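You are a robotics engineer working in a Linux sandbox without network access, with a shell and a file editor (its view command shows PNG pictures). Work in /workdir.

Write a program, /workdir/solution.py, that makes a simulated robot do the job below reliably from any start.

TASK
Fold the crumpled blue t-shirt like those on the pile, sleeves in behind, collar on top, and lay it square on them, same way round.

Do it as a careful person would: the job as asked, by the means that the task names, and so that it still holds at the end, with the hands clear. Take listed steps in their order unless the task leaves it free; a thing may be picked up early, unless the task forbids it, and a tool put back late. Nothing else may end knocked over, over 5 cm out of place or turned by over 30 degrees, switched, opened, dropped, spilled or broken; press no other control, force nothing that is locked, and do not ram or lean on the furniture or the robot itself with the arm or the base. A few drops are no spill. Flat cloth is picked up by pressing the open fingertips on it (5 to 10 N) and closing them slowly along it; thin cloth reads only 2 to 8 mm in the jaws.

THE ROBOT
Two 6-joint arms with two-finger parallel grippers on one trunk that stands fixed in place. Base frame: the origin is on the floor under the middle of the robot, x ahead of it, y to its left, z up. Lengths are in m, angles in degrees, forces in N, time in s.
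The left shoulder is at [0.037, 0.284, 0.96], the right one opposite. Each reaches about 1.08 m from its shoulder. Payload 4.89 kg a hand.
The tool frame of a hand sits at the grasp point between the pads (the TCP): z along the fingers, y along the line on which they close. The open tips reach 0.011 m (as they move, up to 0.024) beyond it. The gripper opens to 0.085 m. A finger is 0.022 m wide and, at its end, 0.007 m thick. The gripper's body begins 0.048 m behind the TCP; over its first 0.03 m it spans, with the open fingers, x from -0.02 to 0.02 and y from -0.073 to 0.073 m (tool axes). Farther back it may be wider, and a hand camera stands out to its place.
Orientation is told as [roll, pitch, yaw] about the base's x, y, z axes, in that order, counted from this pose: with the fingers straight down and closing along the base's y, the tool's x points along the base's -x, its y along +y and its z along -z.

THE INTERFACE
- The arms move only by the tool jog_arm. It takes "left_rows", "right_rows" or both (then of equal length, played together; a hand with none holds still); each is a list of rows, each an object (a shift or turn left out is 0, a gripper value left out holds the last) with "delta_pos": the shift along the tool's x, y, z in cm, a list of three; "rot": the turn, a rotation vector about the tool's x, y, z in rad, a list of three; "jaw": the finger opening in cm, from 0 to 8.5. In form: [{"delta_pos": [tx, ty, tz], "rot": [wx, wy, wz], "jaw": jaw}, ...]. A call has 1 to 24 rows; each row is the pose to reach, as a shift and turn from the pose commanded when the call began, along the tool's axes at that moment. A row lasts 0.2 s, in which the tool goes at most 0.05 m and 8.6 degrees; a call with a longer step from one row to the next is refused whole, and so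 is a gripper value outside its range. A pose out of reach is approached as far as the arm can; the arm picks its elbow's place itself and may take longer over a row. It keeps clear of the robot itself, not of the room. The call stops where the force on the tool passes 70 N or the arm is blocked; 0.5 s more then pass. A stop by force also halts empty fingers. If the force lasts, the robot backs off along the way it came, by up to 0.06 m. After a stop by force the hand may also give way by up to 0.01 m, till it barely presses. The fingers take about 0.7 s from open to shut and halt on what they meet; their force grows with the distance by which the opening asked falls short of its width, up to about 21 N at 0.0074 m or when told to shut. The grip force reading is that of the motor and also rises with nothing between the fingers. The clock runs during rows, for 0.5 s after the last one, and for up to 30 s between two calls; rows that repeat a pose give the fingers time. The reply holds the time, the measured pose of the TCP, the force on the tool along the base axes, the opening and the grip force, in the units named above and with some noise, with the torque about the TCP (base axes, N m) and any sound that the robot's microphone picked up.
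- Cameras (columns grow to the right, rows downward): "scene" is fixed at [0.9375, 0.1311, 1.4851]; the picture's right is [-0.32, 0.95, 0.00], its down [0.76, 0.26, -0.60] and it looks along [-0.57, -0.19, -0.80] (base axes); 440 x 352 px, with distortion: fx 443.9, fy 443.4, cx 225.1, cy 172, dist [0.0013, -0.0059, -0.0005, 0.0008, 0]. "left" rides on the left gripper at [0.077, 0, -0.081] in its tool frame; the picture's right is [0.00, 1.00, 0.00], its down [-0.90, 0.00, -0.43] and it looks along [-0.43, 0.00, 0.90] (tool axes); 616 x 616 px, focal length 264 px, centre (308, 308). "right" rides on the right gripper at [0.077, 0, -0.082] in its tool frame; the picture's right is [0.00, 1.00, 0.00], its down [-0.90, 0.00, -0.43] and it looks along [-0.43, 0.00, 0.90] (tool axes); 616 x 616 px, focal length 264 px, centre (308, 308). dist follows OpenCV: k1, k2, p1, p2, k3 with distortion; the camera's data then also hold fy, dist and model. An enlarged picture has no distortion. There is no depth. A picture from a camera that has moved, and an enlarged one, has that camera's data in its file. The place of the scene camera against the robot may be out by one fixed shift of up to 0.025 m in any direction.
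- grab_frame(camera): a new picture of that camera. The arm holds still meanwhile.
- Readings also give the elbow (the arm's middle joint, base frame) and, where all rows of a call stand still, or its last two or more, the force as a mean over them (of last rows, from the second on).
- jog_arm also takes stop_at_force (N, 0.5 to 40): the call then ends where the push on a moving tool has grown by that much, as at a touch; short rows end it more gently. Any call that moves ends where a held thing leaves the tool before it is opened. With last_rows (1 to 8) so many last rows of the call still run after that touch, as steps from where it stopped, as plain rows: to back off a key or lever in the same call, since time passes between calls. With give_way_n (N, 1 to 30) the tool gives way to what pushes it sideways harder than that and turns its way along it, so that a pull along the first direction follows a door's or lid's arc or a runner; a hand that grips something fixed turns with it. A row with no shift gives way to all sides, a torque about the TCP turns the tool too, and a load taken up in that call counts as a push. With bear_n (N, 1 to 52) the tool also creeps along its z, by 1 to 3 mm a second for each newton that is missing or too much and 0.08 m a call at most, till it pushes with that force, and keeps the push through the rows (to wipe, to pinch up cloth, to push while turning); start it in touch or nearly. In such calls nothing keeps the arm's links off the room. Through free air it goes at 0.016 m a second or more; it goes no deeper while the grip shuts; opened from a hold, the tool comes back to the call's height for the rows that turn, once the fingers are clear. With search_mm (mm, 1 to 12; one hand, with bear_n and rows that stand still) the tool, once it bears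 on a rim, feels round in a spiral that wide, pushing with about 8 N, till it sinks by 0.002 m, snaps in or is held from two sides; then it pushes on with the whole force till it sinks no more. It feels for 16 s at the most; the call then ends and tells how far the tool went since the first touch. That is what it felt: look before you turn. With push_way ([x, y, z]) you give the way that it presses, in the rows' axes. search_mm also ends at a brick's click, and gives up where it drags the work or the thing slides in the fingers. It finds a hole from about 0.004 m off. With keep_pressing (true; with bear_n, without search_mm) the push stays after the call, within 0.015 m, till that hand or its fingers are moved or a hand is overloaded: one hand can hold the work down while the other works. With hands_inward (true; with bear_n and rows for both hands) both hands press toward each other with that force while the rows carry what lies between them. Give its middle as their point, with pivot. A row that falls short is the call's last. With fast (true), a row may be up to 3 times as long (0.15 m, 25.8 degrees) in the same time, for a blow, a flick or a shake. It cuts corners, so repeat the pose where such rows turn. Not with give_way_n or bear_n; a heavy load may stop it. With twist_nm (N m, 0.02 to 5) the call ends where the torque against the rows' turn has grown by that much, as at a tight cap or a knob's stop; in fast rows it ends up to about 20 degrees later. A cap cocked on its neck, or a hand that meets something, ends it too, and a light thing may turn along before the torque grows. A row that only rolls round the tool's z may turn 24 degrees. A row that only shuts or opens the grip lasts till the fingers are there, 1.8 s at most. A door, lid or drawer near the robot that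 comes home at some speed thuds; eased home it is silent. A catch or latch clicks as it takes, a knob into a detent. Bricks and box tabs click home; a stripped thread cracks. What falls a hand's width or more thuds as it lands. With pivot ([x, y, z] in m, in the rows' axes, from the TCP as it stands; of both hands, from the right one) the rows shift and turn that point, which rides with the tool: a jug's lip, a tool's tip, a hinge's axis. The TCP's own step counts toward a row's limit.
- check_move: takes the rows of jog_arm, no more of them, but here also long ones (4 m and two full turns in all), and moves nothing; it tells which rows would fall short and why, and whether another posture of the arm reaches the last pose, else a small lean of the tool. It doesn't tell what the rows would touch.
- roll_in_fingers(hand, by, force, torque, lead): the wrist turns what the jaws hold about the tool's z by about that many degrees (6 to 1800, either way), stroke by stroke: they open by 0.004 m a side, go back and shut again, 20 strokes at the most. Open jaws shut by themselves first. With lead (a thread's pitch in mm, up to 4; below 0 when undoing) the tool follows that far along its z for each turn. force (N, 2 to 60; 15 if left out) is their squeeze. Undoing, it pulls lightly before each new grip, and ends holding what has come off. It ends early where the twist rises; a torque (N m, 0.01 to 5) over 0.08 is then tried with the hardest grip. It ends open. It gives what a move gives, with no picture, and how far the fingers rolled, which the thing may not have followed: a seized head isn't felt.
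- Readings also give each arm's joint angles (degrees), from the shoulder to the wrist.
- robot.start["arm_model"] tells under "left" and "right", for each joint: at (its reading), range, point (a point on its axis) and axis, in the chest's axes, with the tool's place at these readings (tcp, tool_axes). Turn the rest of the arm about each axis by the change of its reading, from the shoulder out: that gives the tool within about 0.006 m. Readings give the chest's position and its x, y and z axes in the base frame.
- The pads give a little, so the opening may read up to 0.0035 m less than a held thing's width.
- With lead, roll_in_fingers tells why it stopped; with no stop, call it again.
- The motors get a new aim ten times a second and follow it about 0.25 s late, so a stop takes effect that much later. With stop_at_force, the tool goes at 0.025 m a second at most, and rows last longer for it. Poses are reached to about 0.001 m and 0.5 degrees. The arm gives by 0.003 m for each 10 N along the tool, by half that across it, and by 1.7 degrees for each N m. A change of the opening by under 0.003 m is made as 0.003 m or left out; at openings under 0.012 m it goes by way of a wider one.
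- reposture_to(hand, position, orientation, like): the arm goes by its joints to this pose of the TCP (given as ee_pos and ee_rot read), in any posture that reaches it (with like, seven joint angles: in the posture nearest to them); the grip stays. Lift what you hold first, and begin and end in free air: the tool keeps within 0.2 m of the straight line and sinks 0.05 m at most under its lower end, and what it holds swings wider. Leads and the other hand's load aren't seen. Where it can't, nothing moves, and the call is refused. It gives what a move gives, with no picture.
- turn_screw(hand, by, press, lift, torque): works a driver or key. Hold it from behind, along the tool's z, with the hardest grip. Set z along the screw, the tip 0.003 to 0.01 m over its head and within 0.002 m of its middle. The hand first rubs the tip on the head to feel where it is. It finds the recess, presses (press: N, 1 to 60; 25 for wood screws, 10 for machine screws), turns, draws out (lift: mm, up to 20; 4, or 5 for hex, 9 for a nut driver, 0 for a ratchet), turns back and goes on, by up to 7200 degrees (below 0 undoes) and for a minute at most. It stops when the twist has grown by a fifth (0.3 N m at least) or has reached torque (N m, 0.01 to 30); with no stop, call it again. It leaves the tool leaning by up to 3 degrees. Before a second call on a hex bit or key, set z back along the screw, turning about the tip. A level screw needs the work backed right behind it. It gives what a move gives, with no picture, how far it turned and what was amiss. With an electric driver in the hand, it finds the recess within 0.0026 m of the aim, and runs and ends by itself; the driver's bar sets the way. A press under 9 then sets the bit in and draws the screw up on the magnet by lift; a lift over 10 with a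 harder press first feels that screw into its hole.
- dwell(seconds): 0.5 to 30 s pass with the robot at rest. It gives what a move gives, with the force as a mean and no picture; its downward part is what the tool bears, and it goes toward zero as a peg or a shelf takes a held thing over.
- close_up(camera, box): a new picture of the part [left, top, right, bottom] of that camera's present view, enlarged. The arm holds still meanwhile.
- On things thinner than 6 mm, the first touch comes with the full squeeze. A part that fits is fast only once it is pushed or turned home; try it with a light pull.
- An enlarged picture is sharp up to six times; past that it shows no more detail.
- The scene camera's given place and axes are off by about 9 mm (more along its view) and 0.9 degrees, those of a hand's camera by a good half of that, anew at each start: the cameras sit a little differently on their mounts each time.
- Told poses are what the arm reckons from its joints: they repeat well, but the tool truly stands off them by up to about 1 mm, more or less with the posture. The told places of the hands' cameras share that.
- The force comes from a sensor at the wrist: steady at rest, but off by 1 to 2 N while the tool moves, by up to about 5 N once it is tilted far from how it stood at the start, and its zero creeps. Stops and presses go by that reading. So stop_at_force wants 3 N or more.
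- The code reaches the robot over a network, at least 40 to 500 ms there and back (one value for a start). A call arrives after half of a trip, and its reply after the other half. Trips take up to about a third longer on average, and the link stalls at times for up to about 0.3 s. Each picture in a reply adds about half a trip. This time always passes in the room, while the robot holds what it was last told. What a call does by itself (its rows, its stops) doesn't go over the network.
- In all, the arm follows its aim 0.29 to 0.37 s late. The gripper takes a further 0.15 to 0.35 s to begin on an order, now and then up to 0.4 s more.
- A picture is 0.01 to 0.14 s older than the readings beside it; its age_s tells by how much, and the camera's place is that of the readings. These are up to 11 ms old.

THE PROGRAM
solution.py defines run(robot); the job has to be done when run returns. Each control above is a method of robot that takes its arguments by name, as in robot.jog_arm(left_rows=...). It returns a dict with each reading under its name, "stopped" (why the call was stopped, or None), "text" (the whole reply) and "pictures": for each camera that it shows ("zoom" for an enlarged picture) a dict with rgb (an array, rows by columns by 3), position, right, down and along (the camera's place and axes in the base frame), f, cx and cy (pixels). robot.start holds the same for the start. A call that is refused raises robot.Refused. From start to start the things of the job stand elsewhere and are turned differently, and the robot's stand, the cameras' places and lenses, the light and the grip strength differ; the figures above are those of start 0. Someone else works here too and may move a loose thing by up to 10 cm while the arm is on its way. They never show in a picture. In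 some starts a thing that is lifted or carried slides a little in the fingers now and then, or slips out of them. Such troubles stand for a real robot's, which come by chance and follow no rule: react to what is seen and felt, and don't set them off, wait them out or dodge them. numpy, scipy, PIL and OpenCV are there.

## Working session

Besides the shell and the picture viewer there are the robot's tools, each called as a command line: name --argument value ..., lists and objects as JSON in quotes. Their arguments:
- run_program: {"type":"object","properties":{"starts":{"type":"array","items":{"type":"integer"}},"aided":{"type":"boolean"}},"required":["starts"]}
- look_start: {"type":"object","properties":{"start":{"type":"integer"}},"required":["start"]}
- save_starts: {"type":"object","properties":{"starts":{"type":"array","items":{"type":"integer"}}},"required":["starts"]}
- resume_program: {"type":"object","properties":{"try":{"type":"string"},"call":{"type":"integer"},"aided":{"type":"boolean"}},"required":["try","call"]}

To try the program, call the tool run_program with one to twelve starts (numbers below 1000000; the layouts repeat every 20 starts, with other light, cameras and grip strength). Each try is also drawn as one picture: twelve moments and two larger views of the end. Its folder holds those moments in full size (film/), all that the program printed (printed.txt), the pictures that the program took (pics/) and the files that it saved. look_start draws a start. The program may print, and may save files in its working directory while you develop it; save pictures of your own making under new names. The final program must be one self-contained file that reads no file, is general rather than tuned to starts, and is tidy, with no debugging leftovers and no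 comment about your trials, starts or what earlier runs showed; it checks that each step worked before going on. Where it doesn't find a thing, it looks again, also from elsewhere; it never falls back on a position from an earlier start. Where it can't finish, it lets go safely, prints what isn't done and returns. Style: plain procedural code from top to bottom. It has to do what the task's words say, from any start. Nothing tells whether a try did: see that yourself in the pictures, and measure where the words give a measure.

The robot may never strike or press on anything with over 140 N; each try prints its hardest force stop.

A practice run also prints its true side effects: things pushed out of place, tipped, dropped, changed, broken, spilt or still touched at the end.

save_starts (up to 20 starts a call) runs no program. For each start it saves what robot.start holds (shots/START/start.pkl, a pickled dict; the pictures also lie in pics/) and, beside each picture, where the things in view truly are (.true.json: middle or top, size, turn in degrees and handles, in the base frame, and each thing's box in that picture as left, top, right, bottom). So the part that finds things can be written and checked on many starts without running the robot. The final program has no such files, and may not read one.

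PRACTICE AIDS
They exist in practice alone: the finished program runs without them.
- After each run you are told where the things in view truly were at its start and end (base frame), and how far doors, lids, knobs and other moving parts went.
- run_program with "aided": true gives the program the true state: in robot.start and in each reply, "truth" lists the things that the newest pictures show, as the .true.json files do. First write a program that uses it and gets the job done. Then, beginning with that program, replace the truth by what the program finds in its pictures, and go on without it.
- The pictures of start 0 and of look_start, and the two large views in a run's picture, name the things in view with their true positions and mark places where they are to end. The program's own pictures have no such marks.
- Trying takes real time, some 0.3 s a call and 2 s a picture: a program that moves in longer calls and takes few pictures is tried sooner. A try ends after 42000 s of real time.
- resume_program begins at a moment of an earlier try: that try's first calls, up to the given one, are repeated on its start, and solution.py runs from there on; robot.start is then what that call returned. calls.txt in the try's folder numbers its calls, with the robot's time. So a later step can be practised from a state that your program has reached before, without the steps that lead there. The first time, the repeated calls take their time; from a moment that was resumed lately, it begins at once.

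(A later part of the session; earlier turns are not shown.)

```bash
cd /workdir && sed -n 1,420p src/main.py
```

```text
"""Fold a crumpled t-shirt onto the pile of folded ones.

The shirt is shaken out by a diagonal until its shoulders lie free. The pile, which stands out of the right
hand's reach, is slid in front of the robot, and the shirt is drawn over it face up. Its lower part and then
its two sides are folded behind, so that it ends on the pile, and the pile is slid back to where it stood.
"""
import cv2
import numpy as np
from scipy import ndimage
from scipy.spatial.transform import Rotation

UP = np.array([0.0, 0.0, 1.0])
HANDS = ('left', 'right')
OTHER = {'left': 'right', 'right': 'left'}
SIDE = {'left': 1, 'right': -1}
TOP, PILE_TOP = 0.74, 0.779                                     # heights of the table and of the pile
state = {}                                                      # the robot, its last reading, and what is known


class Failed(Exception):
    """A step could not be done."""


# ---------------------------------------------------------------- geometry

def at(xy, z):
    return np.append(xy, z)


def way(degrees):
    return np.array([np.cos(np.radians(degrees)), np.sin(np.radians(degrees))])


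def heading(v):
    return float(np.degrees(np.arctan2(v[1], v[0])))


def wrap(degrees, period=360):
    return (degrees + period / 2) % period - period / 2


def spot(frame, u, v):
    """The place u ahead (toward the collar) and v to the left in a frame (origin, heading)."""
    origin, angle = frame
    return origin + np.multiply.outer(u, way(angle)) + np.multiply.outer(v, way(angle + 90))


def local(frame, points):
    return (points - frame[0]) @ np.stack([way(frame[1]), way(frame[1] + 90)], 1)


def box_gap(points, low, high):
    return np.linalg.norm(np.maximum(np.maximum(low - points, points - high), 0), axis=-1)


def aimed(yaw, lean):
    """Tool axes with level jaws, the fingers leaning from straight down toward the heading yaw."""
    angles = np.stack(np.broadcast_arrays(0.0, -np.asarray(lean, float), yaw), -1)
    return Rotation.from_euler('xyz', angles, degrees=True).as_matrix() * [-1, 1, -1]


# ---------------------------------------------------------------- room for the arms

TABLE = np.array([0.41, -0.2, 0.70]), np.array([1.21, 1.0, TOP])
PANEL = np.array([0.455, -0.25, 0]), np.array([1.23, -0.2, 1.30])
STAND = np.array([-0.2, -0.6, 0.0]), np.array([0.17, 0.6, 0.8])
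BASES = {'left': np.array([0.06, 0.42, 0.96]), 'right': np.array([0.06, -0.42, 0.96])}

# An arm is covered by balls from the shoulder to the fingertips: their radii, and the
# extra room that each keeps from the other arm and from the table.
RADII = np.array([0.085] + [0.06] * 5 + [0.045] * 7 + [0.058] * 3 + [0.05, 0.055, 0.045, 0.045] + [0.022] * 4)
BERTH = np.array([0.01] * 3 + [0.022] + [0.01] * 9 + [0.0] * 3 + [0.01] * 6 + [0.024, 0.01])
HEADROOM = np.array([0.012] * 18 + [-0.01] * 5)

# The aims (yaw, lean) that a hand may take.
YAWS, LEANS = (g.ravel() for g in np.meshgrid(np.arange(-180, 180, 10.0), np.arange(-100, 101, 10.0)))
FRAMES = aimed(YAWS, LEANS)


def place(hand):
    return np.array(state['reading'][hand + '_ee_pos'], float)


def axes(hand):
    return Rotation.from_euler('xyz', state['reading'][hand + '_ee_rot'], degrees=True).as_matrix() * [-1, 1, -1]


def aim_of(hand):
    frame = axes(hand)
    yaw = heading(frame[:2, 1]) - 90
    return wrap(yaw), float(np.degrees(np.arctan2(frame[:2, 2] @ way(yaw), -frame[2, 2])))


def posture(hand, tcp, frames):
    """For each tool frame: the balls that cover the arm, its room to its own limits, and the roll of its wrist."""
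    side, base = -SIDE[hand], BASES[hand]
    across, closing, fingers = frames[..., 0], frames[..., 1], frames[..., 2]
    wrist = tcp - 0.242 * fingers
    radius = np.linalg.norm((wrist - base)[:, :2], axis=1)
    swing = np.arctan2(wrist[:, 1] - base[1], wrist[:, 0] - base[0]) - side * np.arcsin(np.minimum(0.134 / radius, 1))
    ahead = np.stack([np.cos(swing), np.sin(swing), 0 * swing], 1)
    inward = side * np.cross(UP, ahead)
    link = np.cross(fingers, side * inward)
    bend = np.linalg.norm(link, axis=1)
    link /= bend[:, None] + 1e-9
    forearm = wrist - 0.1 * link - 0.127 * inward
    out, high = ((forearm - base) * ahead).sum(1), forearm[:, 2] - base[2]
    reach = np.hypot(out, high)
    fold = np.arccos(np.clip((reach ** 2 - 0.425 ** 2 - 0.392 ** 2) / (2 * 0.425 * 0.392), -1, 1))
    rise = np.arctan2(out, high) - np.arctan2(0.392 * np.sin(fold), 0.425 + 0.392 * np.cos(fold))
    elbow = base + 0.425 * (np.sin(rise)[:, None] * ahead + np.cos(rise)[:, None] * UP)
    roll = np.arctan2((link * closing).sum(1), -(link * across).sum(1))
    balls = [base + (elbow - base) * t + 0.138 * inward for t in (0, 0.55, 0.78)]
    balls += [elbow + t * inward for t in (0.165, 0.07, -0.03)]
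    balls += [elbow + (forearm - elbow) * t for t in np.linspace(0.125, 1, 8)]
    balls += [forearm - 0.015 * inward, forearm + 0.06 * inward, wrist - 0.1 * link, wrist]
    balls += [tcp - 0.17 * fingers, tcp - 0.11 * fingers] + [tcp - 0.06 * fingers + s * closing for s in (-0.04, 0.04)]
    balls += [tcp - 0.09 * fingers + 0.075 * across, tcp + 0 * fingers]
    limits = [(0.816 - reach) * 2, (reach - 0.15) / 2, (radius - 0.17) / 2, (bend - 0.3) / 4, (np.radians(168) - abs(roll)) / 4]
    return np.stack(balls), np.min(limits, 0), roll


def body(hand, tcp=None, frame=None):
    """The balls of an arm, as it stands or with the tool at tcp and in that frame."""
    if tcp is None:
        tcp, frame = place(hand), axes(hand)
    return posture(hand, tcp, frame[None])[0][:, 0]


def room(hand, tcp, frames, other):
    """How much room (m) the arm has with the tool at tcp, for each tool frame; other is the other arm's body."""
    balls, limits, _ = posture(hand, np.asarray(tcp, float), frames)
    radii = RADII[:, None]
    apart = np.sqrt(np.abs((balls ** 2).sum(-1)[..., None] + (other ** 2).sum(-1) - 2 * balls @ other.T))
    gaps = [limits, ((apart - RADII - BERTH).min(-1) - radii - BERTH[:, None]).min(0),
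            (box_gap(balls, *PANEL) - radii).min(0), (box_gap(balls, *STAND) - radii)[6:-4].min(0) - 0.03]
    for box in (TABLE, state.get('pile_box', TABLE)):
        gaps.append(((box_gap(balls, *box) - radii)[:-1] - HEADROOM[:, None]).min(0))
    return np.min(gaps, 0)


def crowding(hand, tcp, other):
    return 40 * np.maximum(1 - room(hand, tcp, FRAMES, other) / 0.035, 0) ** 2


def turning(yaw, lean):
    return (wrap(YAWS[:, None] - yaw) ** 2 + (LEANS[:, None] - lean) ** 2) / 900


def stepping(yaw, lean):
    cost = turning(yaw, lean)
    return (cost + 30 * np.maximum(cost - 1.2, 0)).astype('f4')


STEPPING = stepping(YAWS, LEANS)


def plan(hand, points, others, last, like):
    """The hand's aim at each point: turning little, with room, near like and ending at last where these are given."""
    cost, trail, rolled = np.zeros(1), [], posture(hand, place(hand), axes(hand)[None])[2]
    for point, other in zip(points, others):
        roll = posture(hand, point, FRAMES)[2].astype('f4')
        total = (STEPPING if trail else stepping(*aim_of(hand))) + cost.astype('f4')
        total[np.abs(roll[:, None] - rolled) > 2] += 3000
        trail.append(total.argmin(1))
        cost, rolled = total.min(1) + crowding(hand, point, other) + 0.02 * (LEANS / 30) ** 2, roll
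        if like is not None:
            cost = cost + 0.3 * turning(*like)[:, 0]
    if last is not None:
        cost = cost + 5000 * turning(*last)[:, 0]
    chosen = [cost.argmin()]
    for back in reversed(trail[1:]):
        chosen.insert(0, back[chosen[0]])
    aims = [(YAWS[k], LEANS[k]) for k in chosen]
    return aims if last is None else aims[:-1] + [last]


def choose_aims(points, ends, like):
    """Plan the aims of one hand, or of both in turn from several first guesses until the arms have room."""
    count, plans = len(next(iter(points.values()))), []
    for first, lean in (('left', 45), ('right', 80), ('left', 10), ('right', 45)) if len(points) == 2 else ((*points, 0),):
        second, aims = OTHER[first], {}
        bodies = {second: [body(second, p, aimed(heading(p - BASES[second]), lean)) for p in points[second]]
                  if second in points else [body(second)] * count}
        for hand in (first, second, first) if second in points else (first,):
            aims[hand] = plan(hand, points[hand], bodies[OTHER[hand]], ends.get(hand), like.get(hand))
            bodies[hand] = [body(hand, p, aimed(*aim)) for p, aim in zip(points[hand], aims[hand])]
        least = min(room(hand, p, aimed(*aim)[None], other)[0] for hand in aims
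                    for p, aim, other in zip(points[hand], aims[hand], bodies[OTHER[hand]]))
        plans.append((least, aims))
        if least > 0.015:
            break
    least, aims = max(plans, key=lambda p: p[0])
    mark('tight', round(least, 3), len(plans)) if least < 0.01 else None
    if least < -0.003:
        raise Failed('the arms find no way with room')
    return aims


def working_aims(spots):
    """Aims with room for the hands at their spots (hand -> point, heading to close across or None, yaw wished)."""
    costs = {}
    for hand, (point, along, yaw) in spots.items():
        other = body(OTHER[hand]) + (9 if OTHER[hand] in spots else 0)
        costs[hand] = crowding(hand, point, other) + (wrap(YAWS - yaw) / 60) ** 2
        costs[hand] += (LEANS / 60) ** 2 if along is None else (LEANS / 15) ** 2 + (wrap(YAWS - along, 180) / 15) ** 2
    chosen = {hand: cost.argmin() for hand, cost in costs.items()}
    if len(spots) == 2:
        lefts = np.argsort(costs['left'])[:24]
        pairs = np.array([costs['left'][k] + costs['right'] + sum(
            crowding('right', spots['right'][0] + lift * UP, body('left', spots['left'][0] + lift * UP, FRAMES[k]))
            for lift in (0, 0.06)) for k in lefts])
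        chosen = {'left': lefts[pairs.min(1).argmin()], 'right': pairs.min(0).argmin()}
    bodies = {hand: body(hand, spots[hand][0], FRAMES[chosen[hand]]) if hand in spots else body(hand) for hand in HANDS}
    if any(room(hand, spots[hand][0], FRAMES[[k]], bodies[OTHER[hand]])[0] < 0.005 for hand, k in chosen.items()):
        raise Failed('the cloth lies out of reach')
    return {hand: (YAWS[k], LEANS[k]) for hand, k in chosen.items()}


# ---------------------------------------------------------------- moving

def jog(rows, **options):
    """Run rows (hand -> list) and keep the reading; a hand that loses its cloth fails the step."""
    try:
        state['reading'] = state['robot'].jog_arm(**{hand + '_rows': r for hand, r in rows.items()}, **options)
    except state['robot'].Refused as refusal:
        raise Failed(f'a move was refused ({refusal})') from refusal
    trace('jog_arm', state['reading'])
    stopped = state['reading']['stopped'] or ''
    lost = {hand for hand in state['holding'] if width(hand) < 0.0004 or ('left the tool' in stopped and hand + ' hand' in stopped)}
    state['holding'] -= lost
    if lost:
        raise Failed('the cloth slipped out of the fingers')
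    return stopped


def play(poses, jaw=None, **options):
    """Run the hands through poses (hand -> list of (position, axes)), one pose a row."""
    count = len(next(iter(poses.values())))
    for part in np.array_split(range(count), int(np.ceil(count / 24))):
        rows = {}
        for hand, track in poses.items():
            origin, frame = place(hand), axes(hand)
            rows[hand] = [{'delta_pos': (100 * frame.T @ (track[k][0] - origin)).tolist(),
                           'rot': Rotation.from_matrix(frame.T @ track[k][1]).as_rotvec().tolist()} for k in part]
            if jaw is not None:
                rows[hand][0]['jaw'] = jaw
        if jog(rows, **options) and 'stop_at_force' in options:
            return
        if any(np.linalg.norm(place(hand) - track[part[-1]][0]) > 0.015 for hand, track in poses.items()):
            raise Failed('an arm could not follow its path')


def move(paths, speed=0.24, ends=None, like=None, jaw=None, **options):
    """Move the hands together through their points (hand -> list of positions, equally many), turning them for room."""
    corners = {hand: np.vstack([place(hand), np.array(path, float)]) for hand, path in paths.items()}
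    legs = np.max([np.linalg.norm(np.diff(c, axis=0), axis=1) for c in corners.values()], 0)
    cuts = np.ceil(legs / min(0.08, legs.sum() / (9 if ends else 4) + 1e-4) + 1e-6)
    shares = np.concatenate([[0]] + [i + np.arange(1, n + 1) / n for i, n in enumerate(cuts)])
    points = {hand: resample(shares, np.arange(len(c)), c) for hand, c in corners.items()}
    tracks = {}
    for hand, aims in choose_aims({hand: p[1:] for hand, p in points.items()}, ends or {}, like or {}).items():
        aims = np.array([aim_of(hand)] + aims)
        aims[:, 0] = np.degrees(np.unwrap(np.radians(aims[:, 0])))
        tracks[hand] = np.hstack([points[hand], aims])
    if speed > 0.25:
        options['fast'] = True
    steps = np.array([np.diff(track, axis=0) for track in tracks.values()])
    needs = np.maximum(np.linalg.norm(steps[..., :3], axis=-1) / (0.2 * speed),
                       np.linalg.norm(steps[..., 3:], axis=-1) / (14 if speed > 0.25 else 7.5))
    clock = np.concatenate([[0], np.cumsum(needs.max(0) + 1e-6)])
    ticks = np.linspace(0, clock[-1], int(np.ceil(clock[-1])) + 1)[1:]
    rows = {hand: resample(ticks, clock, track) for hand, track in tracks.items()}
    play({hand: list(zip(r[:, :3], aimed(r[:, 3], r[:, 4]))) for hand, r in rows.items()}, jaw, **options)


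def resample(wanted, given, values):
    return np.stack([np.interp(wanted, given, column) for column in values.T], 1)


def follow(stations, **options):
    """Move both hands through stations (each hand -> position)."""
    move({hand: [station[hand] for station in stations] for hand in HANDS}, **options)


def shift(offsets, speed=0.2):
    """Move the hands straight by their offsets, without turning them."""
    count = max(1, int(np.ceil(max(np.linalg.norm(o) for o in offsets.values()) / (0.2 * speed))))
    play({hand: [(place(hand) + np.array(offset) * (i + 1) / count, axes(hand)) for i in range(count)]
          for hand, offset in offsets.items()})


def grip(hands, opening):
    jog({hand: [{'jaw': opening}] for hand in hands})


def width(hand):
    return state['reading'][hand + '_gripper_width']


def rest_right():
    if place('right')[0] > 0.32 or place('right')[1] > -0.1:
        move({'right': [(0.4, 0.12, 0.98), (0.29, -0.16, 1.08)]}, speed=0.45, like={'right': (20, 0)})


def park_right():
    """Bring the right hand round the near edge of the panel."""
    here = place('right')
    if here[0] > 0.43 and -0.38 < here[1] < -0.25:
        shift({'right': [0, -0.38 - here[1], 0]})
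    shift({'right': [0.32 - here[0], 0, 0]})
    move({'right': [(0.28, -0.2, 1.1)]}, speed=0.45, ends={'right': (20, 0)})


# ---------------------------------------------------------------- seeing

def polyline(corners):
    corners = np.array(corners, float)
    run_up = np.concatenate([[0], np.cumsum(np.linalg.norm(np.diff(corners, axis=0), axis=1))])
    return resample(np.arange(0, run_up[-1], 0.005), run_up, corners)


def mirrored(half):
    return half + [(u, -v) for u, v in reversed(half)]


# Outlines of such a shirt in the frame of its chest print, whose origin is the middle of the line of text.
NECKLINE = [(0.243, 0.135), (0.262, 0.086), (0.278, 0.074), (0.263, 0.055), (0.256, 0.02)]
SHOULDERS = polyline([(0.12, 0.33)] + mirrored([(0.213, 0.205)] + NECKLINE))
YOKE = polyline([(0.02, 0.3), (0.13, 0.35)] + mirrored([(0.213, 0.205)] + NECKLINE))
FOLDED = polyline(mirrored([(-0.085, 0), (-0.085, 0.134), (0.228, 0.139)] + [(u - 0.011, v) for u, v in NECKLINE]))
MIDDLE, PILE_HALF = 0.089, np.array([0.174, 0.136])             # a folded shirt's middle, and half its length and width
TEXT_WIDTH = 0.187

# Pictures are turned into maps of the table on this grid.
CORNER, CELL, CELLS = np.array([0.30, -0.30]), 0.002, (470, 600)
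GRID = np.stack(np.meshgrid(*[CORNER[k] + CELL * np.arange(CELLS[k]) for k in (0, 1)], indexing='ij'), -1)
CLEAR_ROWS = 342                                                # rows of a hand's picture that the open fingers leave free


def look(hand):
    mark('picture')
    return state['robot'].grab_frame(camera=hand)['pictures'][hand]


def view_from(xy, height, lean=0):
    """A picture from the left hand's camera, held over xy at that height, or as high as the arm reaches."""
    point = np.array([xy[0], xy[1] - 0.077, height])
    while point[2] > 1.1 and posture('left', point, aimed(-90, lean)[None])[1][0] < 0.005:
        point[2] -= 0.02
    rise = place('left') + np.clip(min(point[2], 1.25) - place('left')[2], 0, 0.1) * UP
    move({'left': [rise, point]}, speed=0.45, ends={'left': (-90, lean)}, jaw=8.5)
    return look('left')


def project(picture, points):
    offset = np.asarray(points, float) - picture['position']
    depth = np.maximum(offset @ picture['along'], 1e-3)
    return np.stack([picture['cx'] + picture['f'] * (offset @ picture['right']) / depth,
                     picture['cy'] + picture['f'] * (offset @ picture['down']) / depth], -1)


def pile_corners(margin=0.0):
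    return spot(state['pile'], *(np.array([[-1, -1], [-1, 1], [1, 1], [1, -1]]) * (PILE_HALF + margin)).T)


def note_pile(frame):
    state['pile'] = frame
    state['pile_box'] = at(pile_corners().min(0), TOP), at(pile_corners().max(0), PILE_TOP)


def survey(picture, height, without_pile=False):
    """Maps of the level at that height: where there is blue cloth, and where its white print is."""
    free = np.zeros(picture['rgb'].shape[:2], 'u1')
    free[:CLEAR_ROWS] = 1
    if without_pile:
        prism = [at(p, z) for p in pile_corners(0.02) for z in (TOP, PILE_TOP)]
        cv2.fillConvexPoly(free, cv2.convexHull(project(picture, prism).round().astype('i4')), 0)
    pixel = project(picture, np.dstack([GRID, np.full(CELLS, height)])).astype('f4')
    free = cv2.remap(free, pixel[..., 0], pixel[..., 1], cv2.INTER_NEAREST) > 0
    free &= (GRID[..., 1] > TABLE[0][1]) & (GRID[..., 0] < 1.2)
    sharp = cv2.remap(picture['rgb'].astype('f4'), pixel[..., 0], pixel[..., 1], cv2.INTER_LINEAR)
    light = np.log(cv2.GaussianBlur(sharp, (0, 0), 1.0) + 4)
    blue = (light[..., 2] - light[..., 1] > 0.06) & (light[..., 2] - light[..., 0] > 0.22) & free
    blue = cv2.morphologyEx(blue.astype('u1'), cv2.MORPH_OPEN, np.ones((2, 2), 'u1')) > 0
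    if blue.sum() < 300:
        return np.zeros((2, *CELLS), bool)
    white = (sharp[..., 0] > 1.75 * np.median(sharp[blue, 0]) + 10) & (light[..., 2] - light[..., 1] > -0.1)
    white &= ndimage.binary_fill_holes(ndimage.binary_closing(blue, iterations=8)) & free
    return ndimage.binary_fill_holes(blue | ndimage.binary_dilation(white)), white


def pieces(mask):
    """The connected parts of a map, the largest first."""
    _, labels, stats, _ = cv2.connectedComponentsWithStats(mask.astype('u1'))
    return [labels == 1 + k for k in np.argsort(-stats[1:, 4]) if stats[1 + k, 4] > 300]


def covered(mask, points):
    cell = np.clip(((points - CORNER) / CELL).round().astype(int), 0, np.array(CELLS) - 1)
    return mask[cell[..., 0], cell[..., 1]]


def edge_along(mask, start, direction, reach):
    """How far the mask goes on from start in that direction, up to reach."""
    steps = np.arange(0, reach, 0.001)
    inside = covered(mask, start + steps[:, None] * direction)
    return reach if inside.all() else steps[np.argmin(inside)]


def tip_toward(points, direction):
    """Where to pinch the point of the cloth that lies farthest that way, and which way it points."""
    tip = points[np.argmax(points @ direction)]
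    near = np.linalg.norm(points - tip, axis=1)
    return points[near < 0.03].mean(0), heading(tip - points[near < 0.05].mean(0))


def read_print(white):
    """The frame of a chest print (a line of text under an emblem) and how much of its width and height shows."""
    points = GRID[white]
```

View /workdir/v/end024.jpg

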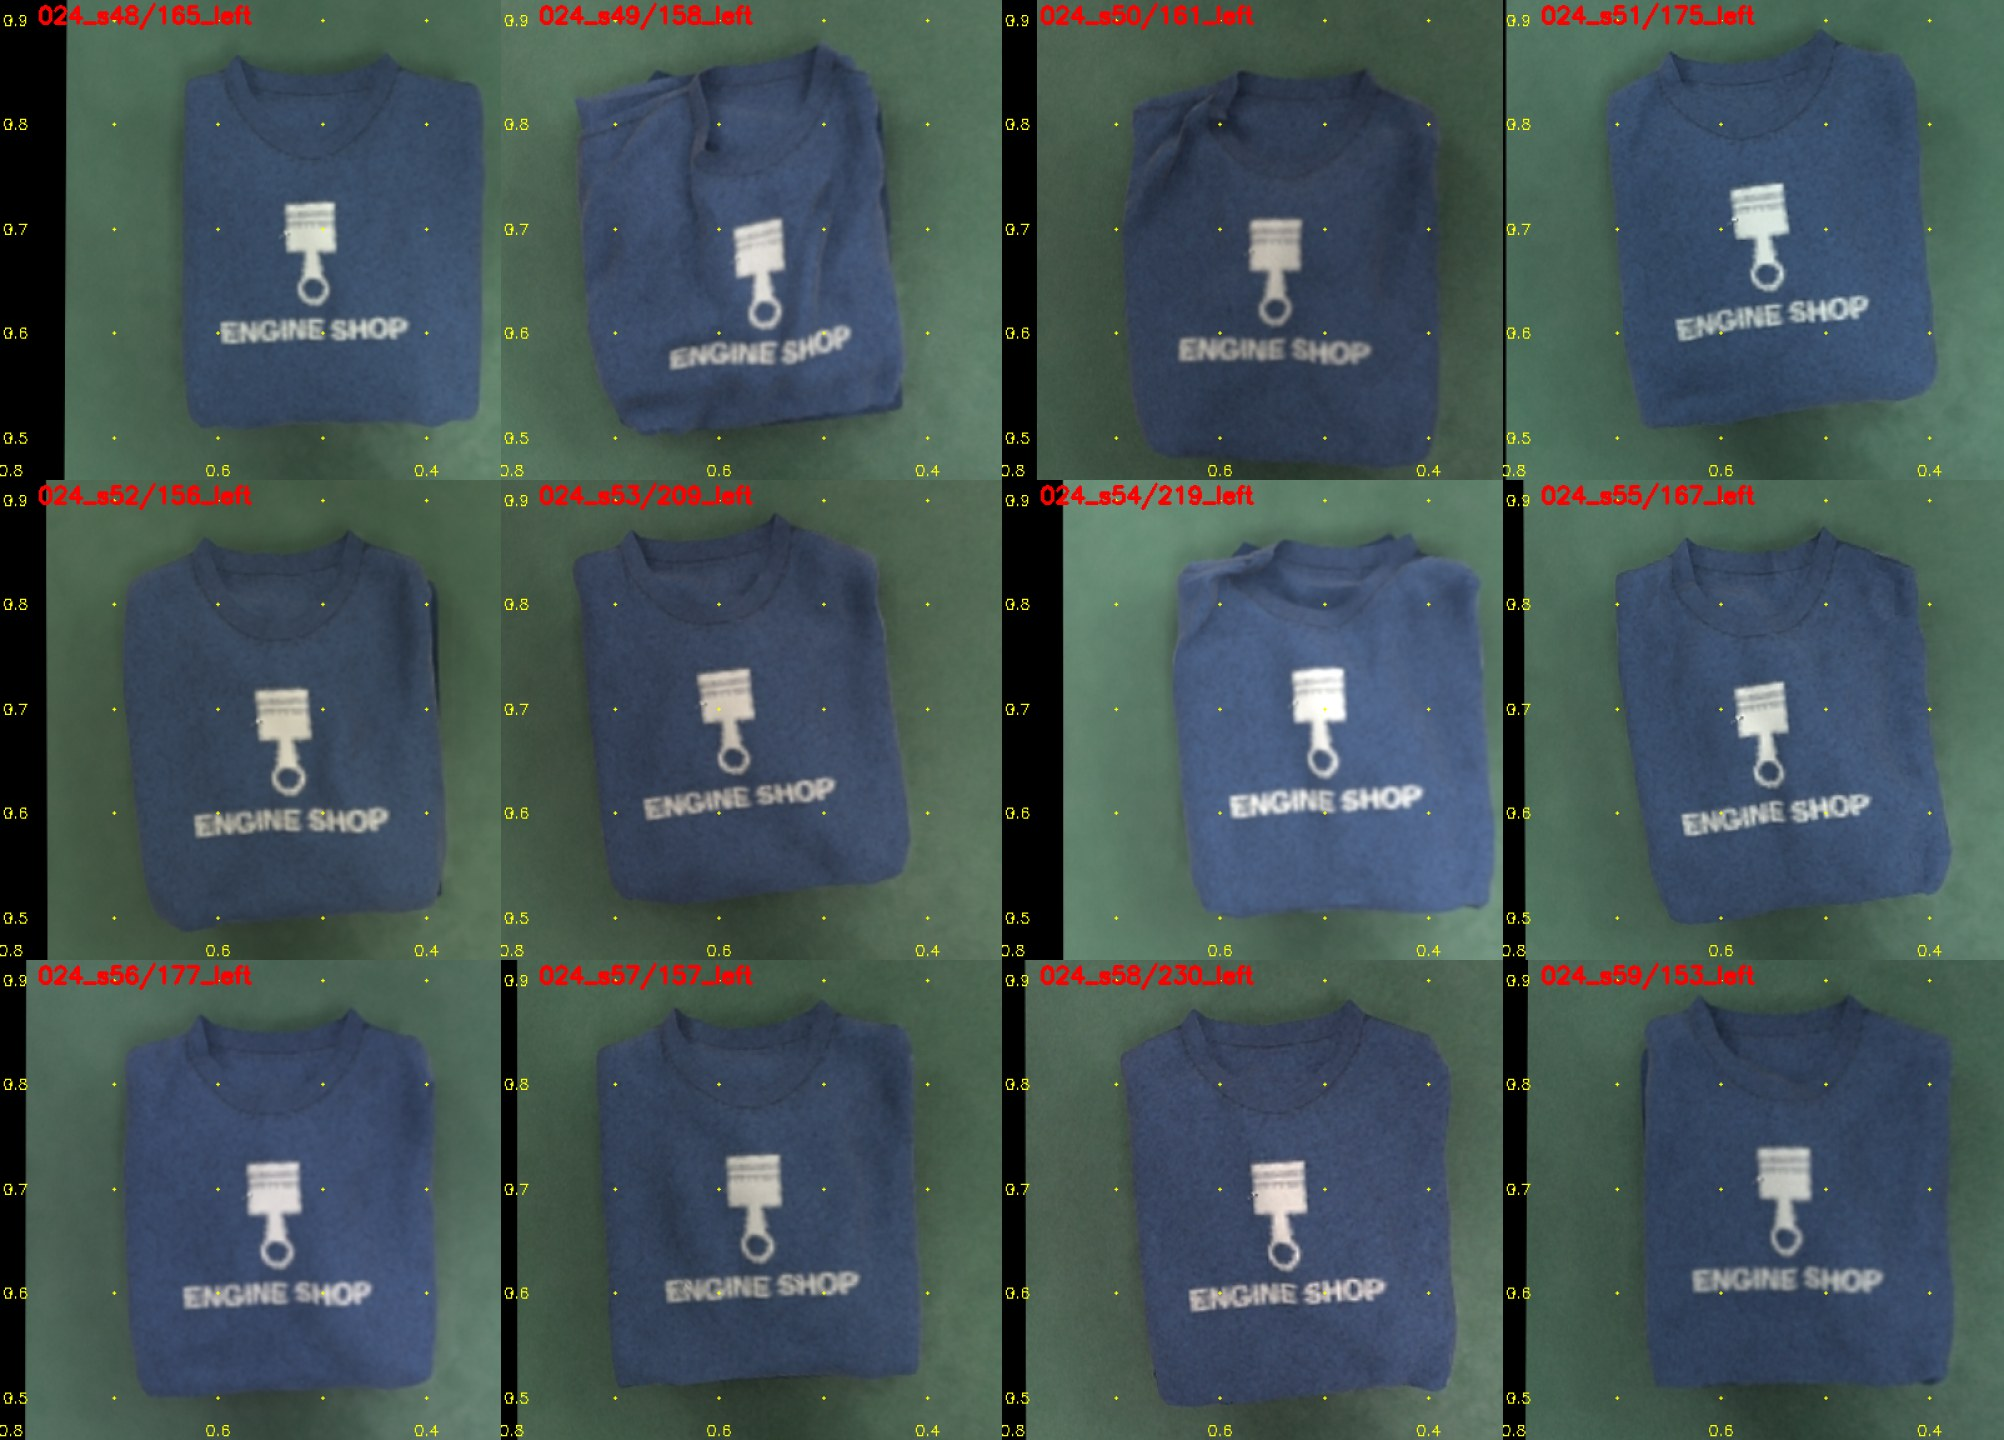

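```bash
cd /workdir && sed -n 420,924p src/main.py
```

```text
    points = GRID[white]
    if len(points) < 120:
        return None
    angles = np.arange(-90, 90, 0.5)
    rows = points @ way(angles)
    counts = np.stack([np.histogram(r - r.mean(), np.arange(-0.3, 0.3, 0.002))[0] for r in rows.T]).astype(float)
    bands = ndimage.uniform_filter1d(counts, 9, axis=1)
    near = np.abs(wrap(angles - angles[bands.max(1).argmax()], 180)) < 8
    best = np.argmax((ndimage.gaussian_filter1d(counts, 1, axis=1) ** 2).sum(1) * near)
    angle, level = angles[best], rows[:, best].mean() - 0.299 + 0.002 * bands[best].argmax()
    text = np.abs(rows[:, best] - level) < 0.016
    if text.all() or not text.any():
        return None
    if np.median(rows[~text, best]) < level:
        angle = wrap(angle + 180)
    uv = local((np.zeros(2), angle), points)
    low, high = np.percentile(uv[text, 1], [0.5, 99.5])
    middle, top = uv[text, 0].mean(), np.percentile(uv[~text, 0], 99)
    across = (low + high) / 2 if high - low > TEXT_WIDTH - 0.008 else high - TEXT_WIDTH / 2
    return {'frame': (spot((np.zeros(2), angle), middle, across), angle), 'width': high - low, 'height': top - middle}


def prints(white):
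    """The chest prints on a map, the largest first."""
    if not white.any():
        return []
    found = [read_print(white & near) for near in pieces(ndimage.distance_transform_edt(~white) < 17)]
    return [label for label in found if label]


def fit_outline(mask, shape, frame, reach, turn):
    """Lay the points shape (u, v) on the outline of mask, near frame: the best frame and its mean miss."""
    gaps = np.minimum(np.abs(ndimage.distance_transform_edt(mask) - ndimage.distance_transform_edt(~mask)) * CELL, 0.02)
    for step in (0.005, 0.001):
        offsets = np.stack(np.meshgrid(*[np.arange(-reach, reach + 1e-6, step)] * 2), -1).reshape(-1, 2)
        fits = [(covered(gaps, spot((frame[0], angle), *shape.T) + offsets[:, None]).mean(1), angle)
                for angle in frame[1] + np.linspace(-turn, turn, 13)]
        misses, angle = min(fits, key=lambda fit: fit[0].min())
        frame, reach, turn = (frame[0] + offsets[misses.argmin()], angle), 0.006, turn / 5
    return frame, misses.min()


def find_pile():
    """Measure the middle and the heading of the bare pile by its print and outline, from straight above it."""
    guess, worst = (state['pile'][0], 0.012) if 'pile' in state else (np.array([0.72, 0.55]), 0.009)
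    for offset, height in (((0, 0), 1.22), ((0, 0), 1.4), ((0.1, 0.2), 1.35), ((0, -0.2), 1.35)):
        over = guess + offset
        for _ in range(2):
            cloth, white = survey(view_from(over, height), PILE_TOP)
            fits = [fit_outline(cloth, FOLDED, label['frame'], 0.015, 4) for label in prints(white)]
            mark('pile', [(np.round(spot(f, MIDDLE, 0), 3), round(f[1], 1), round(miss, 4)) for f, miss in fits])
            frames = [(spot(frame, MIDDLE, 0), frame[1]) for frame, miss in fits if miss < worst]
            if not frames:
                break
            frame = min(frames, key=lambda f: np.linalg.norm(f[0] - guess))
            if np.abs(frame[0] - over).max() < 0.08:
                return note_pile(frame)
            over, height = frame[0], 1.22
    raise Failed('the pile is not to be found')


def find_stack():
    """Measure the middle and the heading of the pile with the folded shirt on it."""
    for height in (1.25, 1.4):
        stack = pieces(survey(view_from(state['pile'][0], height), PILE_TOP + 0.005)[0])
        if stack:
            middle, _, angle = cv2.minAreaRect(GRID[stack[0]].astype('f4'))
            mark('stack', np.round(middle, 3), round(wrap(angle, 90), 1), np.round(sorted(_), 3))
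            return note_pile((np.array(middle), state['pile'][1] + wrap(angle - state['pile'][1], 90)))
    raise Failed('the pile is not to be found')


def find_cloth():
    """The maps of the shirt and of its print, seen from above the free part of the table."""
    for over, height, lean in (((0.68, 0.24), 1.28, 11), ((0.62, 0.4), 1.38, 0), ((0.62, 0.75), 1.34, 0)):
        cloth, white = survey(view_from(over, height, lean), TOP + 0.006, without_pile=True)
        if pieces(cloth):
            return pieces(cloth)[0], white & pieces(cloth)[0]
    raise Failed('the shirt is not to be found')


def find_front(level):
    """A picture of the shirt on the pile and the frame of its print, which has to lie flat and in line with the pile."""
    for height in (0.48, 0.6):
        picture = view_from(spot(state['pile'], -0.02, -0.02), PILE_TOP + height)
        labels = [label for label in prints(survey(picture, level)[1]) if label['width'] > 0.08]
        if labels:
            break
    else:
        raise Failed('the front of the shirt does not show')
    frame = labels[0]['frame']
    mark('front', np.round(local(state['pile'], frame[0]), 3), round(frame[1] - state['pile'][1], 1), round(labels[0]['width'], 3), round(labels[0]['height'], 3))
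    mark('shape', shape())
    if labels[0]['width'] < 0.15 or labels[0]['height'] < 0.1 or abs(wrap(frame[1] - state['pile'][1])) > 15:
        raise Failed('the front of the shirt lies rumpled or askew')
    return picture, frame


# ---------------------------------------------------------------- handling cloth

TIP = 0.0235                                                    # how far the shut fingertips reach beyond the TCP


def ground(xy, margin=0.0):
    """The height of the table or the pile at xy."""
    return PILE_TOP if (np.abs(local(state['pile'], xy)) < PILE_HALF + margin).all() else TOP


def gather(hands, opening, press):
    """Press the open fingertips on the cloth, close them slowly along it, and see to a firm grip."""
    jaws = [*np.linspace(opening, 0.6, 5).tolist(), 0.6]
    jog({hand: [{'delta_pos': (-100 * press * axes(hand)[2]).tolist(), 'jaw': jaw} for jaw in jaws] for hand in hands})
    grip(hands, 0)
    for _ in range(3):
        mark('grip', *[(hand, width(hand), state['reading'][hand + '_gripper_force'], state['reading'][hand + '_force'][2]) for hand in hands])
        weak = [hand for hand in hands if state['reading'][hand + '_gripper_force'] < 17]
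        if not weak:
            break
        jog({hand: [{'jaw': min(8.5, 100 * width(hand) + 0.42)}] for hand in weak})
        grip(weak, 0)


def pinch(spots, opening=3.5, press=0.002, depth=0.0, enough=0.0016):
    """Pinch up the cloth at the spots (hand -> xy, heading that the jaws close across, yaw wished).

    The cloth may lie depth high. A hand whose catch is not thick enough tries again, wider and harder.
    """
    aims = working_aims({hand: (at(xy, ground(xy) + 0.025), along, yaw) for hand, (xy, along, yaw) in spots.items()})
    frames = {hand: aimed(*aim) for hand, aim in aims.items()}
    touch = {hand: at(spots[hand][0], TOP) - TIP * f[:, 2] + 0.011 * abs(f[2, 0]) * UP for hand, f in frames.items()}
    above = {hand: ground(xy, 0.08) - TOP + depth + 0.012 for hand, (xy, _, _) in spots.items()}
    paths = {hand: [p + (above[hand] + 0.06) * UP, p + above[hand] * UP] for hand, p in touch.items()}
    if 'right' in spots and place('right')[0] < 0.35:
        for hand, p in touch.items():
            paths[hand].insert(0, (0.42, max(p[1], 0.1), 0.98) if hand == 'right' else (place(hand) + p) / 2 + 0.05 * UP)
    move(paths, speed=0.4, ends=aims, like=aims, jaw=opening)
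    hands = list(spots)
    for least in (enough, 0.0016, 0.0005):
        for hand in hands:
            heights = np.arange(place(hand)[2] - touch[hand][2] - 0.004, -0.0101, -0.004)
            play({hand: [(touch[hand] + height * UP, frames[hand]) for height in heights]}, stop_at_force=4)
            mark('pinch', hand, np.round(spots[hand][0], 3), aims[hand], 'z %.4f' % (place(hand)[2] - touch[hand][2]))
        gather(hands, opening, press)
        shift({hand: 0.014 * UP for hand in hands}, speed=0.07)
        mark('held', *[(hand, width(hand), state['reading'][hand + '_gripper_force']) for hand in hands])
        state['holding'] |= {hand for hand in hands if least < width(hand) < 0.025}
        hands = [hand for hand in hands if hand not in state['holding']]
        if not hands:
            return
        opening, press = opening + 0.6, press + 0.0005
        grip(hands, opening)
    raise Failed('the fingers caught no cloth')


def release(hands, opening):
    state['holding'] -= set(hands)
    grip(hands, opening)
    shift({hand: 0.06 * UP - 0.015 * axes(hand)[:, 2] for hand in hands}, speed=0.24)


def span_now():
    return np.linalg.norm(place('left') - place('right'))


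def stretch(limit):
    """Draw the right hand away from the left until the cloth is taut; the distance between the hands then."""
    move({'right': [place('left') + (place('right') - place('left')) * limit / span_now()]}, speed=0.1, stop_at_force=3)
    mark('span', round(span_now(), 3), kind('left'), kind('right'))
    return span_now()


def set_down(tips, aims):
    """Places of the hands with these aims that bring the shut fingertips to tips."""
    return {hand: tips[hand] - TIP * aimed(*aims[hand])[:, 2] for hand in tips}


# ---------------------------------------------------------------- sliding the pile

WORKPLACE = np.array([0.612, 0.33]), 2.0                        # where both hands reach all of the pile


def push_pile(axis, distance, turn, stoop):
    """Push the pile at its foot with the open left fingers, along its length (axis 0) or width (1), turning it on the way."""
    origin, angle = state['pile']
    course = angle + 90 * axis + 180 * (distance < 0)
    aside = np.clip(-0.029 * np.radians(turn) / abs(distance), -0.07, 0.07)
    shares = np.linspace(0, 1, 1 + int(np.ceil(max(abs(distance) / 0.015, abs(turn) / 3))))
    frames = [(origin + share * abs(distance) * way(course + turn / 2), course + share * turn) for share in shares]
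    path = np.array([at(spot(frame, -PILE_HALF[axis] - 0.017, aside), TOP + 0.019) for frame in frames])
    back = at(-0.03 * way(course), 0)
    flips, stoops = (g.ravel() for g in np.meshgrid([0, 180], np.arange(-30, 31, 10)))
    leans = np.where(flips, -stoops, stoops)
    rooms = np.min([room('left', p, aimed(frame[1] + flips, leans), body('right')) for p, frame in
                    ((path[0] + back, frames[0]), (path[0] + 0.06 * UP, frames[0]), (path[-1], frames[-1]))], 0)
    best = np.argmax(1000 * np.minimum(rooms, 0.012) - (stoops - stoop) ** 2 / 400 - abs(wrap(course + flips + 60)) / 200)
    aim = course + flips[best], leans[best]
    mark('push', axis, round(distance, 3), round(turn, 1), np.round(aim), round(rooms[best], 3))
    if rooms[best] < 0:
        raise Failed('the pile lies out of reach')
    move({'left': [path[0] + back + z * UP for z in (0.14, 0.07)]}, speed=0.45, ends={'left': aim}, like={'left': aim}, jaw=8.5)
    poses = [(path[0] + share * back + z * UP, aimed(*aim)) for share, z in ((1, 0.035), (1, 0.012), (1, 0), (0.5, 0))]
    poses += [(p, aimed(frame[1] + flips[best], leans[best])) for p, frame in zip(path, frames)]
    poses += [(path[-1] + share * back + z * UP, poses[-1][1]) for share, z in ((0, 0), (0.5, 0), (1, 0), (1, 0.03), (1, 0.07))]
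    note_pile((frames[-1][0], angle + turn))
    play({'left': poses})


def slide_pile(goal, find, order, stoop):
    """Push the pile to the goal frame, along its axes in that order, looking after each push."""
    for _ in range(7):
        origin, angle = state['pile']
        turn = wrap(goal[1] - angle)
        error = local((origin, angle + 0.6 * turn), goal[0])
        off = [axis for axis in order if abs(error[axis]) > 0.021]
        if not off:
            return
        distance = error[off[0]]
        turn = np.clip(turn * abs(distance) / np.abs(error).sum(), -120 * abs(distance), 120 * abs(distance))
        holding = set(state['holding'])
        try:
            push_pile(off[0], distance, turn, stoop)
        except Failed:
            if state['holding'] != holding:
                raise
        find()
    raise Failed('the pile does not slide to its place')


def return_pile(find):
    """Slide the pile back to where it stood."""
    if state['away']:
        find()
        slide_pile(state['home'], find, (0, 1), 20)
        state['away'] = False


# ---------------------------------------------------------------- shaking the shirt out

def carry(lefts, rights, span, **options):
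    """Move the left hand through its points and the right through its (y, z), span away and nearer to the robot."""
    lefts, rights = np.array(lefts, float), np.array(rights, float)
    x = lefts[:, 0] - np.sqrt(np.maximum(span ** 2 - ((lefts[:, 1:] - rights) ** 2).sum(1), 0.01))
    move({'left': lefts, 'right': np.c_[x, rights]}, like={'left': (-25, 35), 'right': (55, 45)}, **options)


def take_diagonal(xy, along):
    """Hang the shirt from the left hand's pinch at xy, and take the point that hangs lowest with the right."""
    pinch({'left': (xy, along, -30)}, opening=3, press=0.0015)
    move({'left': [(0.6, 0.16, 1.2), (0.48, 0.18, 1.56)], 'right': [place('right'), (0.3, -0.22, 1.12)]}, speed=0.32)
    # A shirt that was shaken before hangs at full length: drawn up over the table's edge, its lowest corner cannot fold under.
    drag = [(0.33, 0.2, 1.53), (0.33, 0.2, 1.32), (0.58, 0.22, 1.2)] if state['shaken'] else [(0.58, 0.2, 1.41)]
    drag += [(0.85, 0.25, 1.18), (1.1, 0.29, 1.1), (0.97, 0.27, 1.02)]
    move({'left': drag, 'right': [place('right')] * (len(drag) - 2) + [(0.42, 0.1, 1.1)] * 2}, ends={'right': (30, 15)})
    state['shaken'] = True
    tail = pieces(survey(look('right'), TOP + 0.006, without_pile=True)[0])
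    if not tail:
        move({'right': [(0.5, 0.1, 1.12)]}, ends={'right': (30, 40)})
        tail = pieces(survey(look('right'), TOP + 0.006, without_pile=True)[0])
    if not tail:
        raise Failed('the end of the hanging shirt is not to be seen')
    pinch({'right': (*tip_toward(GRID[tail[0]], way(205)), 40)}, press=0.0015)


def lay_diagonal():
    """Stretch the shirt between the hands and draw it onto the table, so that its shoulders lie free."""
    carry([(0.96, 0.3, 1.08), (0.94, 0.38, 1.2)], [(0.13, 0.95), (0.14, 1.18)], min(0.6, span_now() + 0.04), speed=0.32)
    span = stretch(0.78) - 0.02
    far = 0.975 - 0.7 * max(0, 0.73 - span)
    carry([(0.92, 0.58, 1.3)], [(0.26, 1.28)], span)
    carry([(far - 0.015, 0.29, 1.1), (far, -0.07, 0.795)], [(0.08, 1.08), (-0.11, 0.88)], span, speed=0.3)
    release(HANDS, 8.5)


def spread():
    """Shake the shirt out until it lies face down with its shoulders free: its heading, and the near and the far shoulder."""
    while True:
        cloth, white = find_cloth()
        frame = fit_outline(cloth, YOKE, (np.array([0.675, -0.02]), 48.0), 0.08, 10)[0]
        frame, miss = fit_outline(cloth, SHOULDERS, frame, 0.01, 3)
        mark('shoulder', np.round(frame[0], 3), round(frame[1], 1), round(miss, 4), white.sum())
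        # The smoother the shoulders lie, the neater the fold; as time runs short, less will do.
        smooth = miss < np.interp(state['reading']['time_s'], (100, 500), (0.005, 0.0075))
        inner, outward = spot(frame, 0.14, np.array([0.19, -0.138])), (way(frame[1]), way(frame[1] - 30))
        if smooth and white.sum() < 100 and covered(cloth, inner).all() and inner[1][0] < 0.93:
            return frame[1], *[p + (edge_along(cloth, p, out, 0.103) - 0.018) * out for p, out in zip(inner, outward)]
        points = GRID[cloth & (np.linalg.norm(GRID - BASES['left'][:2], axis=-1) < 1.04) & (GRID[..., 1] > -0.14)]
        if not len(points) or state['reading']['time_s'] > LAST_SHAKE:
            raise Failed('the shirt does not come to lie open')
        take_diagonal(*tip_toward(points, way(state.pop('tail', 100))))
        lay_diagonal()


# ---------------------------------------------------------------- folding

CROSS = -0.085                                                  # the cross fold, in the frame of the print
NEAR = -0.171                                                   # where it is laid, in the frame of the pile

# For each side: how far its fold lies from the middle of the print, and in the frame of the
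# pile, how far ahead the left and the right hand take it and how far out it is laid.
SIDE_FOLDS = {'left': (0.119, 0.097, -0.15, 0.135), 'right': (0.157, 0.087, -0.157, 0.128)}
SLANT = -1.3                                                    # of the side folds (degrees), to centre the collar


def take_shoulders(angle, near, far):
    """Take the near shoulder aside with the right hand, bring the pile up, and take the far shoulder with the left."""
    aside = at(far + 0.335 * way(179), 0.895)
    aims = working_aims({'left': (at(far, TOP + 0.025), angle + 105, -40), 'right': (aside, None, 0)})
    pinch({'right': (near, angle + 75, -40)})
    move({'right': [place('right') + 0.05 * UP, aside]}, ends={'right': aims['right']})
    find_pile()
    state.setdefault('home', state['pile'])
    state['away'] = True
    slide_pile(WORKPLACE, find_pile, (1, 0), 0)
    rim = GRID[np.abs(CELL * ndimage.distance_transform_edt(find_cloth()[0]) - 0.017) < CELL]
    gaps = np.linalg.norm(rim - far, axis=1)
    if gaps.min(initial=1) > 0.06:
        raise Failed('the far shoulder has slid away')
    mark('far', np.round(far, 3), np.round(rim[gaps.argmin()] - far, 3))
    pinch({'left': (rim[gaps.argmin()], angle + 105, -40)})


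def abreast(x, z, span):
    """Places of the hands side by side, in line with the pile."""
    return {hand: np.array([x, state['pile'][0][1] + SIDE[hand] * span / 2, z]) for hand in HANDS}


def lay_front():
    """Hang the shirt by its shoulders before the table and draw it over the pile, face up."""
    like = {'left': (100, 0), 'right': (60, 30)}
    turn = [{'left': (0.88, 0.06, 1.12), 'right': (0.57, 0.08, 1.12)}, {'left': (0.79, 0.34, 1.42), 'right': (0.54, 0.14, 1.42)}]
    follow(turn + [abreast(0.48, 1.42, 0.33), abreast(0.34, 1.34, 0.33)], speed=0.3, like=like)
    span = stretch(0.45) - 0.01
    sweep = [abreast(x, z, span - 0.02) for x, z in ((0.345, 1.12), (0.55, 0.925), (0.72, 0.845))]
    follow(sweep + [abreast(0.772, 0.815, span)], like=like)
    release(HANDS, 5)
    rest_right()


def take_cross():
    """Take both ends of the cross fold, where they lie on the table beside the pile."""
    picture, frame = find_front(PILE_TOP + 0.004)
    ahead, across = local(state['pile'], spot(frame, CROSS, 0))
    if not -0.16 < ahead < -0.04 or abs(across) > 0.06:
        raise Failed('the shirt does not lie over the middle of the pile')
    cloth, spots = survey(picture, TOP + 0.006)[0], {}
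    for hand, side in SIDE.items():
        edge = 0.08 + edge_along(cloth, spot(frame, CROSS + 0.015, side * 0.08), way(frame[1] + 90 * side), 0.145)
        clear = PILE_HALF[1] + 0.032 - side * across
        mark('side', round(edge, 3), round(clear, 3))
        spots[hand] = spot(frame, CROSS, side * max(edge - 0.02, clear)), frame[1] + 90, -90 if hand == 'left' else 70
    pinch(spots, opening=4.5, press=0.003, enough=0.0025)


def lay_cross():
    """Hang the shirt by its cross fold and lay it on the pile, over its own lower part."""
    taken = {hand: aim_of(hand) for hand in HANDS}

    def places(u, z, span):
        return {hand: at(spot(state['pile'], NEAR + u, SIDE[hand] * span / 2 - 0.029), PILE_TOP + z) for hand in HANDS}

    lifts = [{hand: place(hand) + offset for hand in HANDS} for offset in ((0.01, 0, 0.06), (0.1, 0, 0.24))]
    follow(lifts + [places(0.2, 0.41, span_now())], like=taken)
    span = stretch(span_now() + 0.08) - 0.01
    aims = working_aims({hand: (p, taken[hand][0], taken[hand][0]) for hand, p in places(0, 0.04, span).items()})
    sweep = [places(u, z, span) for u, z in ((0.365, 0.39), (0.365, 0.345), (0.06, 0.055))]
    follow(sweep + [set_down(places(0, 0.008, span), aims)], speed=0.18, ends=aims, like=taken)
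    release(HANDS, 2.5)
    rest_right()


def tuck(name, frame):
    """Lift the shirt along the fold line of that side and lay it down again, so that the side comes to lie behind."""
    pile, side, (fold, far, near, edge) = state['pile'], SIDE[name], SIDE_FOLDS[name]
    stations = {'left': far, 'right': near}
    ahead = 0.006 - np.clip(0.6 * (local(pile, frame[0])[0] + MIDDLE), -0.012, 0.005)
    frame = frame[0], (frame[1] + pile[1]) / 2 + SLANT
    lines = np.clip(local(pile, spot(frame, np.array(list(stations.values())) + MIDDLE, side * fold))[:, 1], -0.122, 0.122)
    pinch({hand: (spot(pile, stations[hand], line), pile[1], 0) for hand, line in zip(HANDS, lines)},
          opening=6.5, press=0.004, depth=0.012, enough=0.0025)
    taken = {hand: aim_of(hand) for hand in HANDS}

    def tips(inward, z):
        return {hand: at(spot(pile, u + ahead, side * (edge - inward)), PILE_TOP + z) for hand, u in stations.items()}

    def aims_at(points):
        return working_aims({hand: (p + TIP * UP, pile[1], taken[hand][0]) for hand, p in points.items()})

    lifted, laid = tips(0.22 + 0.02 * side, 0.18), tips(0, 0.011)
    high, low = aims_at(lifted), aims_at(laid)
    follow([set_down(lifted, high)], speed=0.2, ends=high, like=taken)
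    follow([set_down(tips(0.03, 0.025), low), set_down(laid, low)], speed=0.14, ends=low, like=taken)
    release(HANDS, 2.5)
    rest_right()


def pat_flat():
    """Pat the folded shirt along its middle and its cross fold, where the layers behind leave it humped."""
    pats = [(0.07, 0), (0.02, 0), (-0.03, 0), (-0.08, 0), (-0.15, -0.09), (-0.15, 0), (-0.15, 0.09)]
    path = [at(spot(state['pile'], *pat), PILE_TOP + z) for pat in pats for z in (0.08, 0.08, 0.034, 0.034, 0.08)]
    move({'left': path[:1]}, ends={'left': (0, 0)}, jaw=5)
    try:
        play({'left': [(p, aimed(0, 0)) for p in path[2:]]}, fast=True)
    except Failed as failure:
        print(f'The patting was cut short: {failure}.')


def check_packet():
    """What is amiss with the folded shirt on the pile, or None."""
    picture, frame = find_front(PILE_TOP + 0.012)
    points = local(state['pile'], GRID[pieces(survey(picture, PILE_TOP + 0.005)[0])[0]])
    ahead, across = local(state['pile'], frame[0])
    if abs(ahead + MIDDLE) > 0.028 or abs(across) > 0.028:
        return 'the shirt is not folded about its middle'
    if (np.abs(points).max(0) > PILE_HALF + (0.039, 0.035)).any():
        return 'the shirt juts over the pile'
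    for side in SIDE.values():
        edge = [(side * points[np.abs(points[:, 0] - u) < 0.003, 1]).max(initial=0) for u in np.arange(-0.13, 0.13, 0.004)]
        mark('edge', side, round(np.median(edge), 3), round(max(edge), 3))
        if max(edge) - np.median(edge) > 0.012:
            return 'a corner sticks out of the folded shirt'
    return None


def fold_shirt():
    """Do the job up to the folded shirt on the pile; what is then amiss, or None."""
    take_shoulders(*spread())
    lay_front()
    take_cross()
    lay_cross()
    for name in HANDS:
        tuck(name, find_front(PILE_TOP + 0.008)[1])
    pat_flat()
    return check_packet()


# ---------------------------------------------------------------- starting over

LAST_START, LAST_SHAKE = 620, 880                               # times (s) after which no new attempt or shake begins


def clear_hands():
    """Lift the hands, and bring those that hold nothing out of the way."""
    free = [hand for hand in HANDS if hand != min(state['holding'], default=None)]
    state['holding'] -= set(free)
    grip(free, 4)
    move({hand: [place(hand) + np.clip(1.0 - place(hand)[2], 0.01, 0.1) * UP] for hand in HANDS})
    if 'right' in free:
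        rest_right()
    if 'left' in free:
        move({'left': [(0.6, 0.5, 1.25)]}, speed=0.45)


def put_aside():
    """Lay the shirt on the free part of the table, tail toward the robot, from the hand that holds it or from the pile."""
    clear_hands()
    if state['away'] and not state['holding']:
        pinch({'left': (spot(state['pile'], 0.12, -0.05), state['pile'][1], 0)}, depth=0.03)
    paths = {'left': [(0.48, 0.12, 1.55), (0.56, 0.03, 1.4), (0.98, -0.02, 1.08), (0.96, -0.04, 0.84)],
             'right': [(0.44, 0.06, 1.48), (0.5, 0.04, 1.34), (0.78, 0.05, 1.05), (0.78, 0.05, 0.85)]}
    for hand in list(state['holding']):
        move({hand: paths[hand]})
        release([hand], 8.5)
        rest_right()
        state['tail'] = 175


def start_over():
    """Get the shirt off the pile and out of the hands, and the pile back to its place."""
    try:
        put_aside()
    except Failed:
        clear_hands()
        if state['holding']:
            raise
    return_pile(find_pile)


def run(robot):
    state.clear()
    state.update(robot=robot, reading=robot.start, holding=set(), shaken=False, away=False)
    for attempt in range(6):
        folded = False
        try:
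            if 'pile' in state:
                start_over()
            else:
                park_right()
                find_pile()
            amiss = fold_shirt()
            folded = True
        except Failed as failure:
            amiss = str(failure)
        if not amiss or state['reading']['time_s'] > LAST_START:
            break
        print(f'Attempt {attempt + 1} fell short: {amiss}.')
    try:
        if folded:
            return_pile(find_stack)
        elif 'pile' in state:
            start_over()
    except Failed as failure:
        print(f'The pile may not be back in its place: {failure}.')
        state['holding'].clear()
        grip(HANDS, 8.5)
    print(f'The shirt is not neatly folded: {amiss}.' if amiss else 'The shirt lies folded on the pile.')
```

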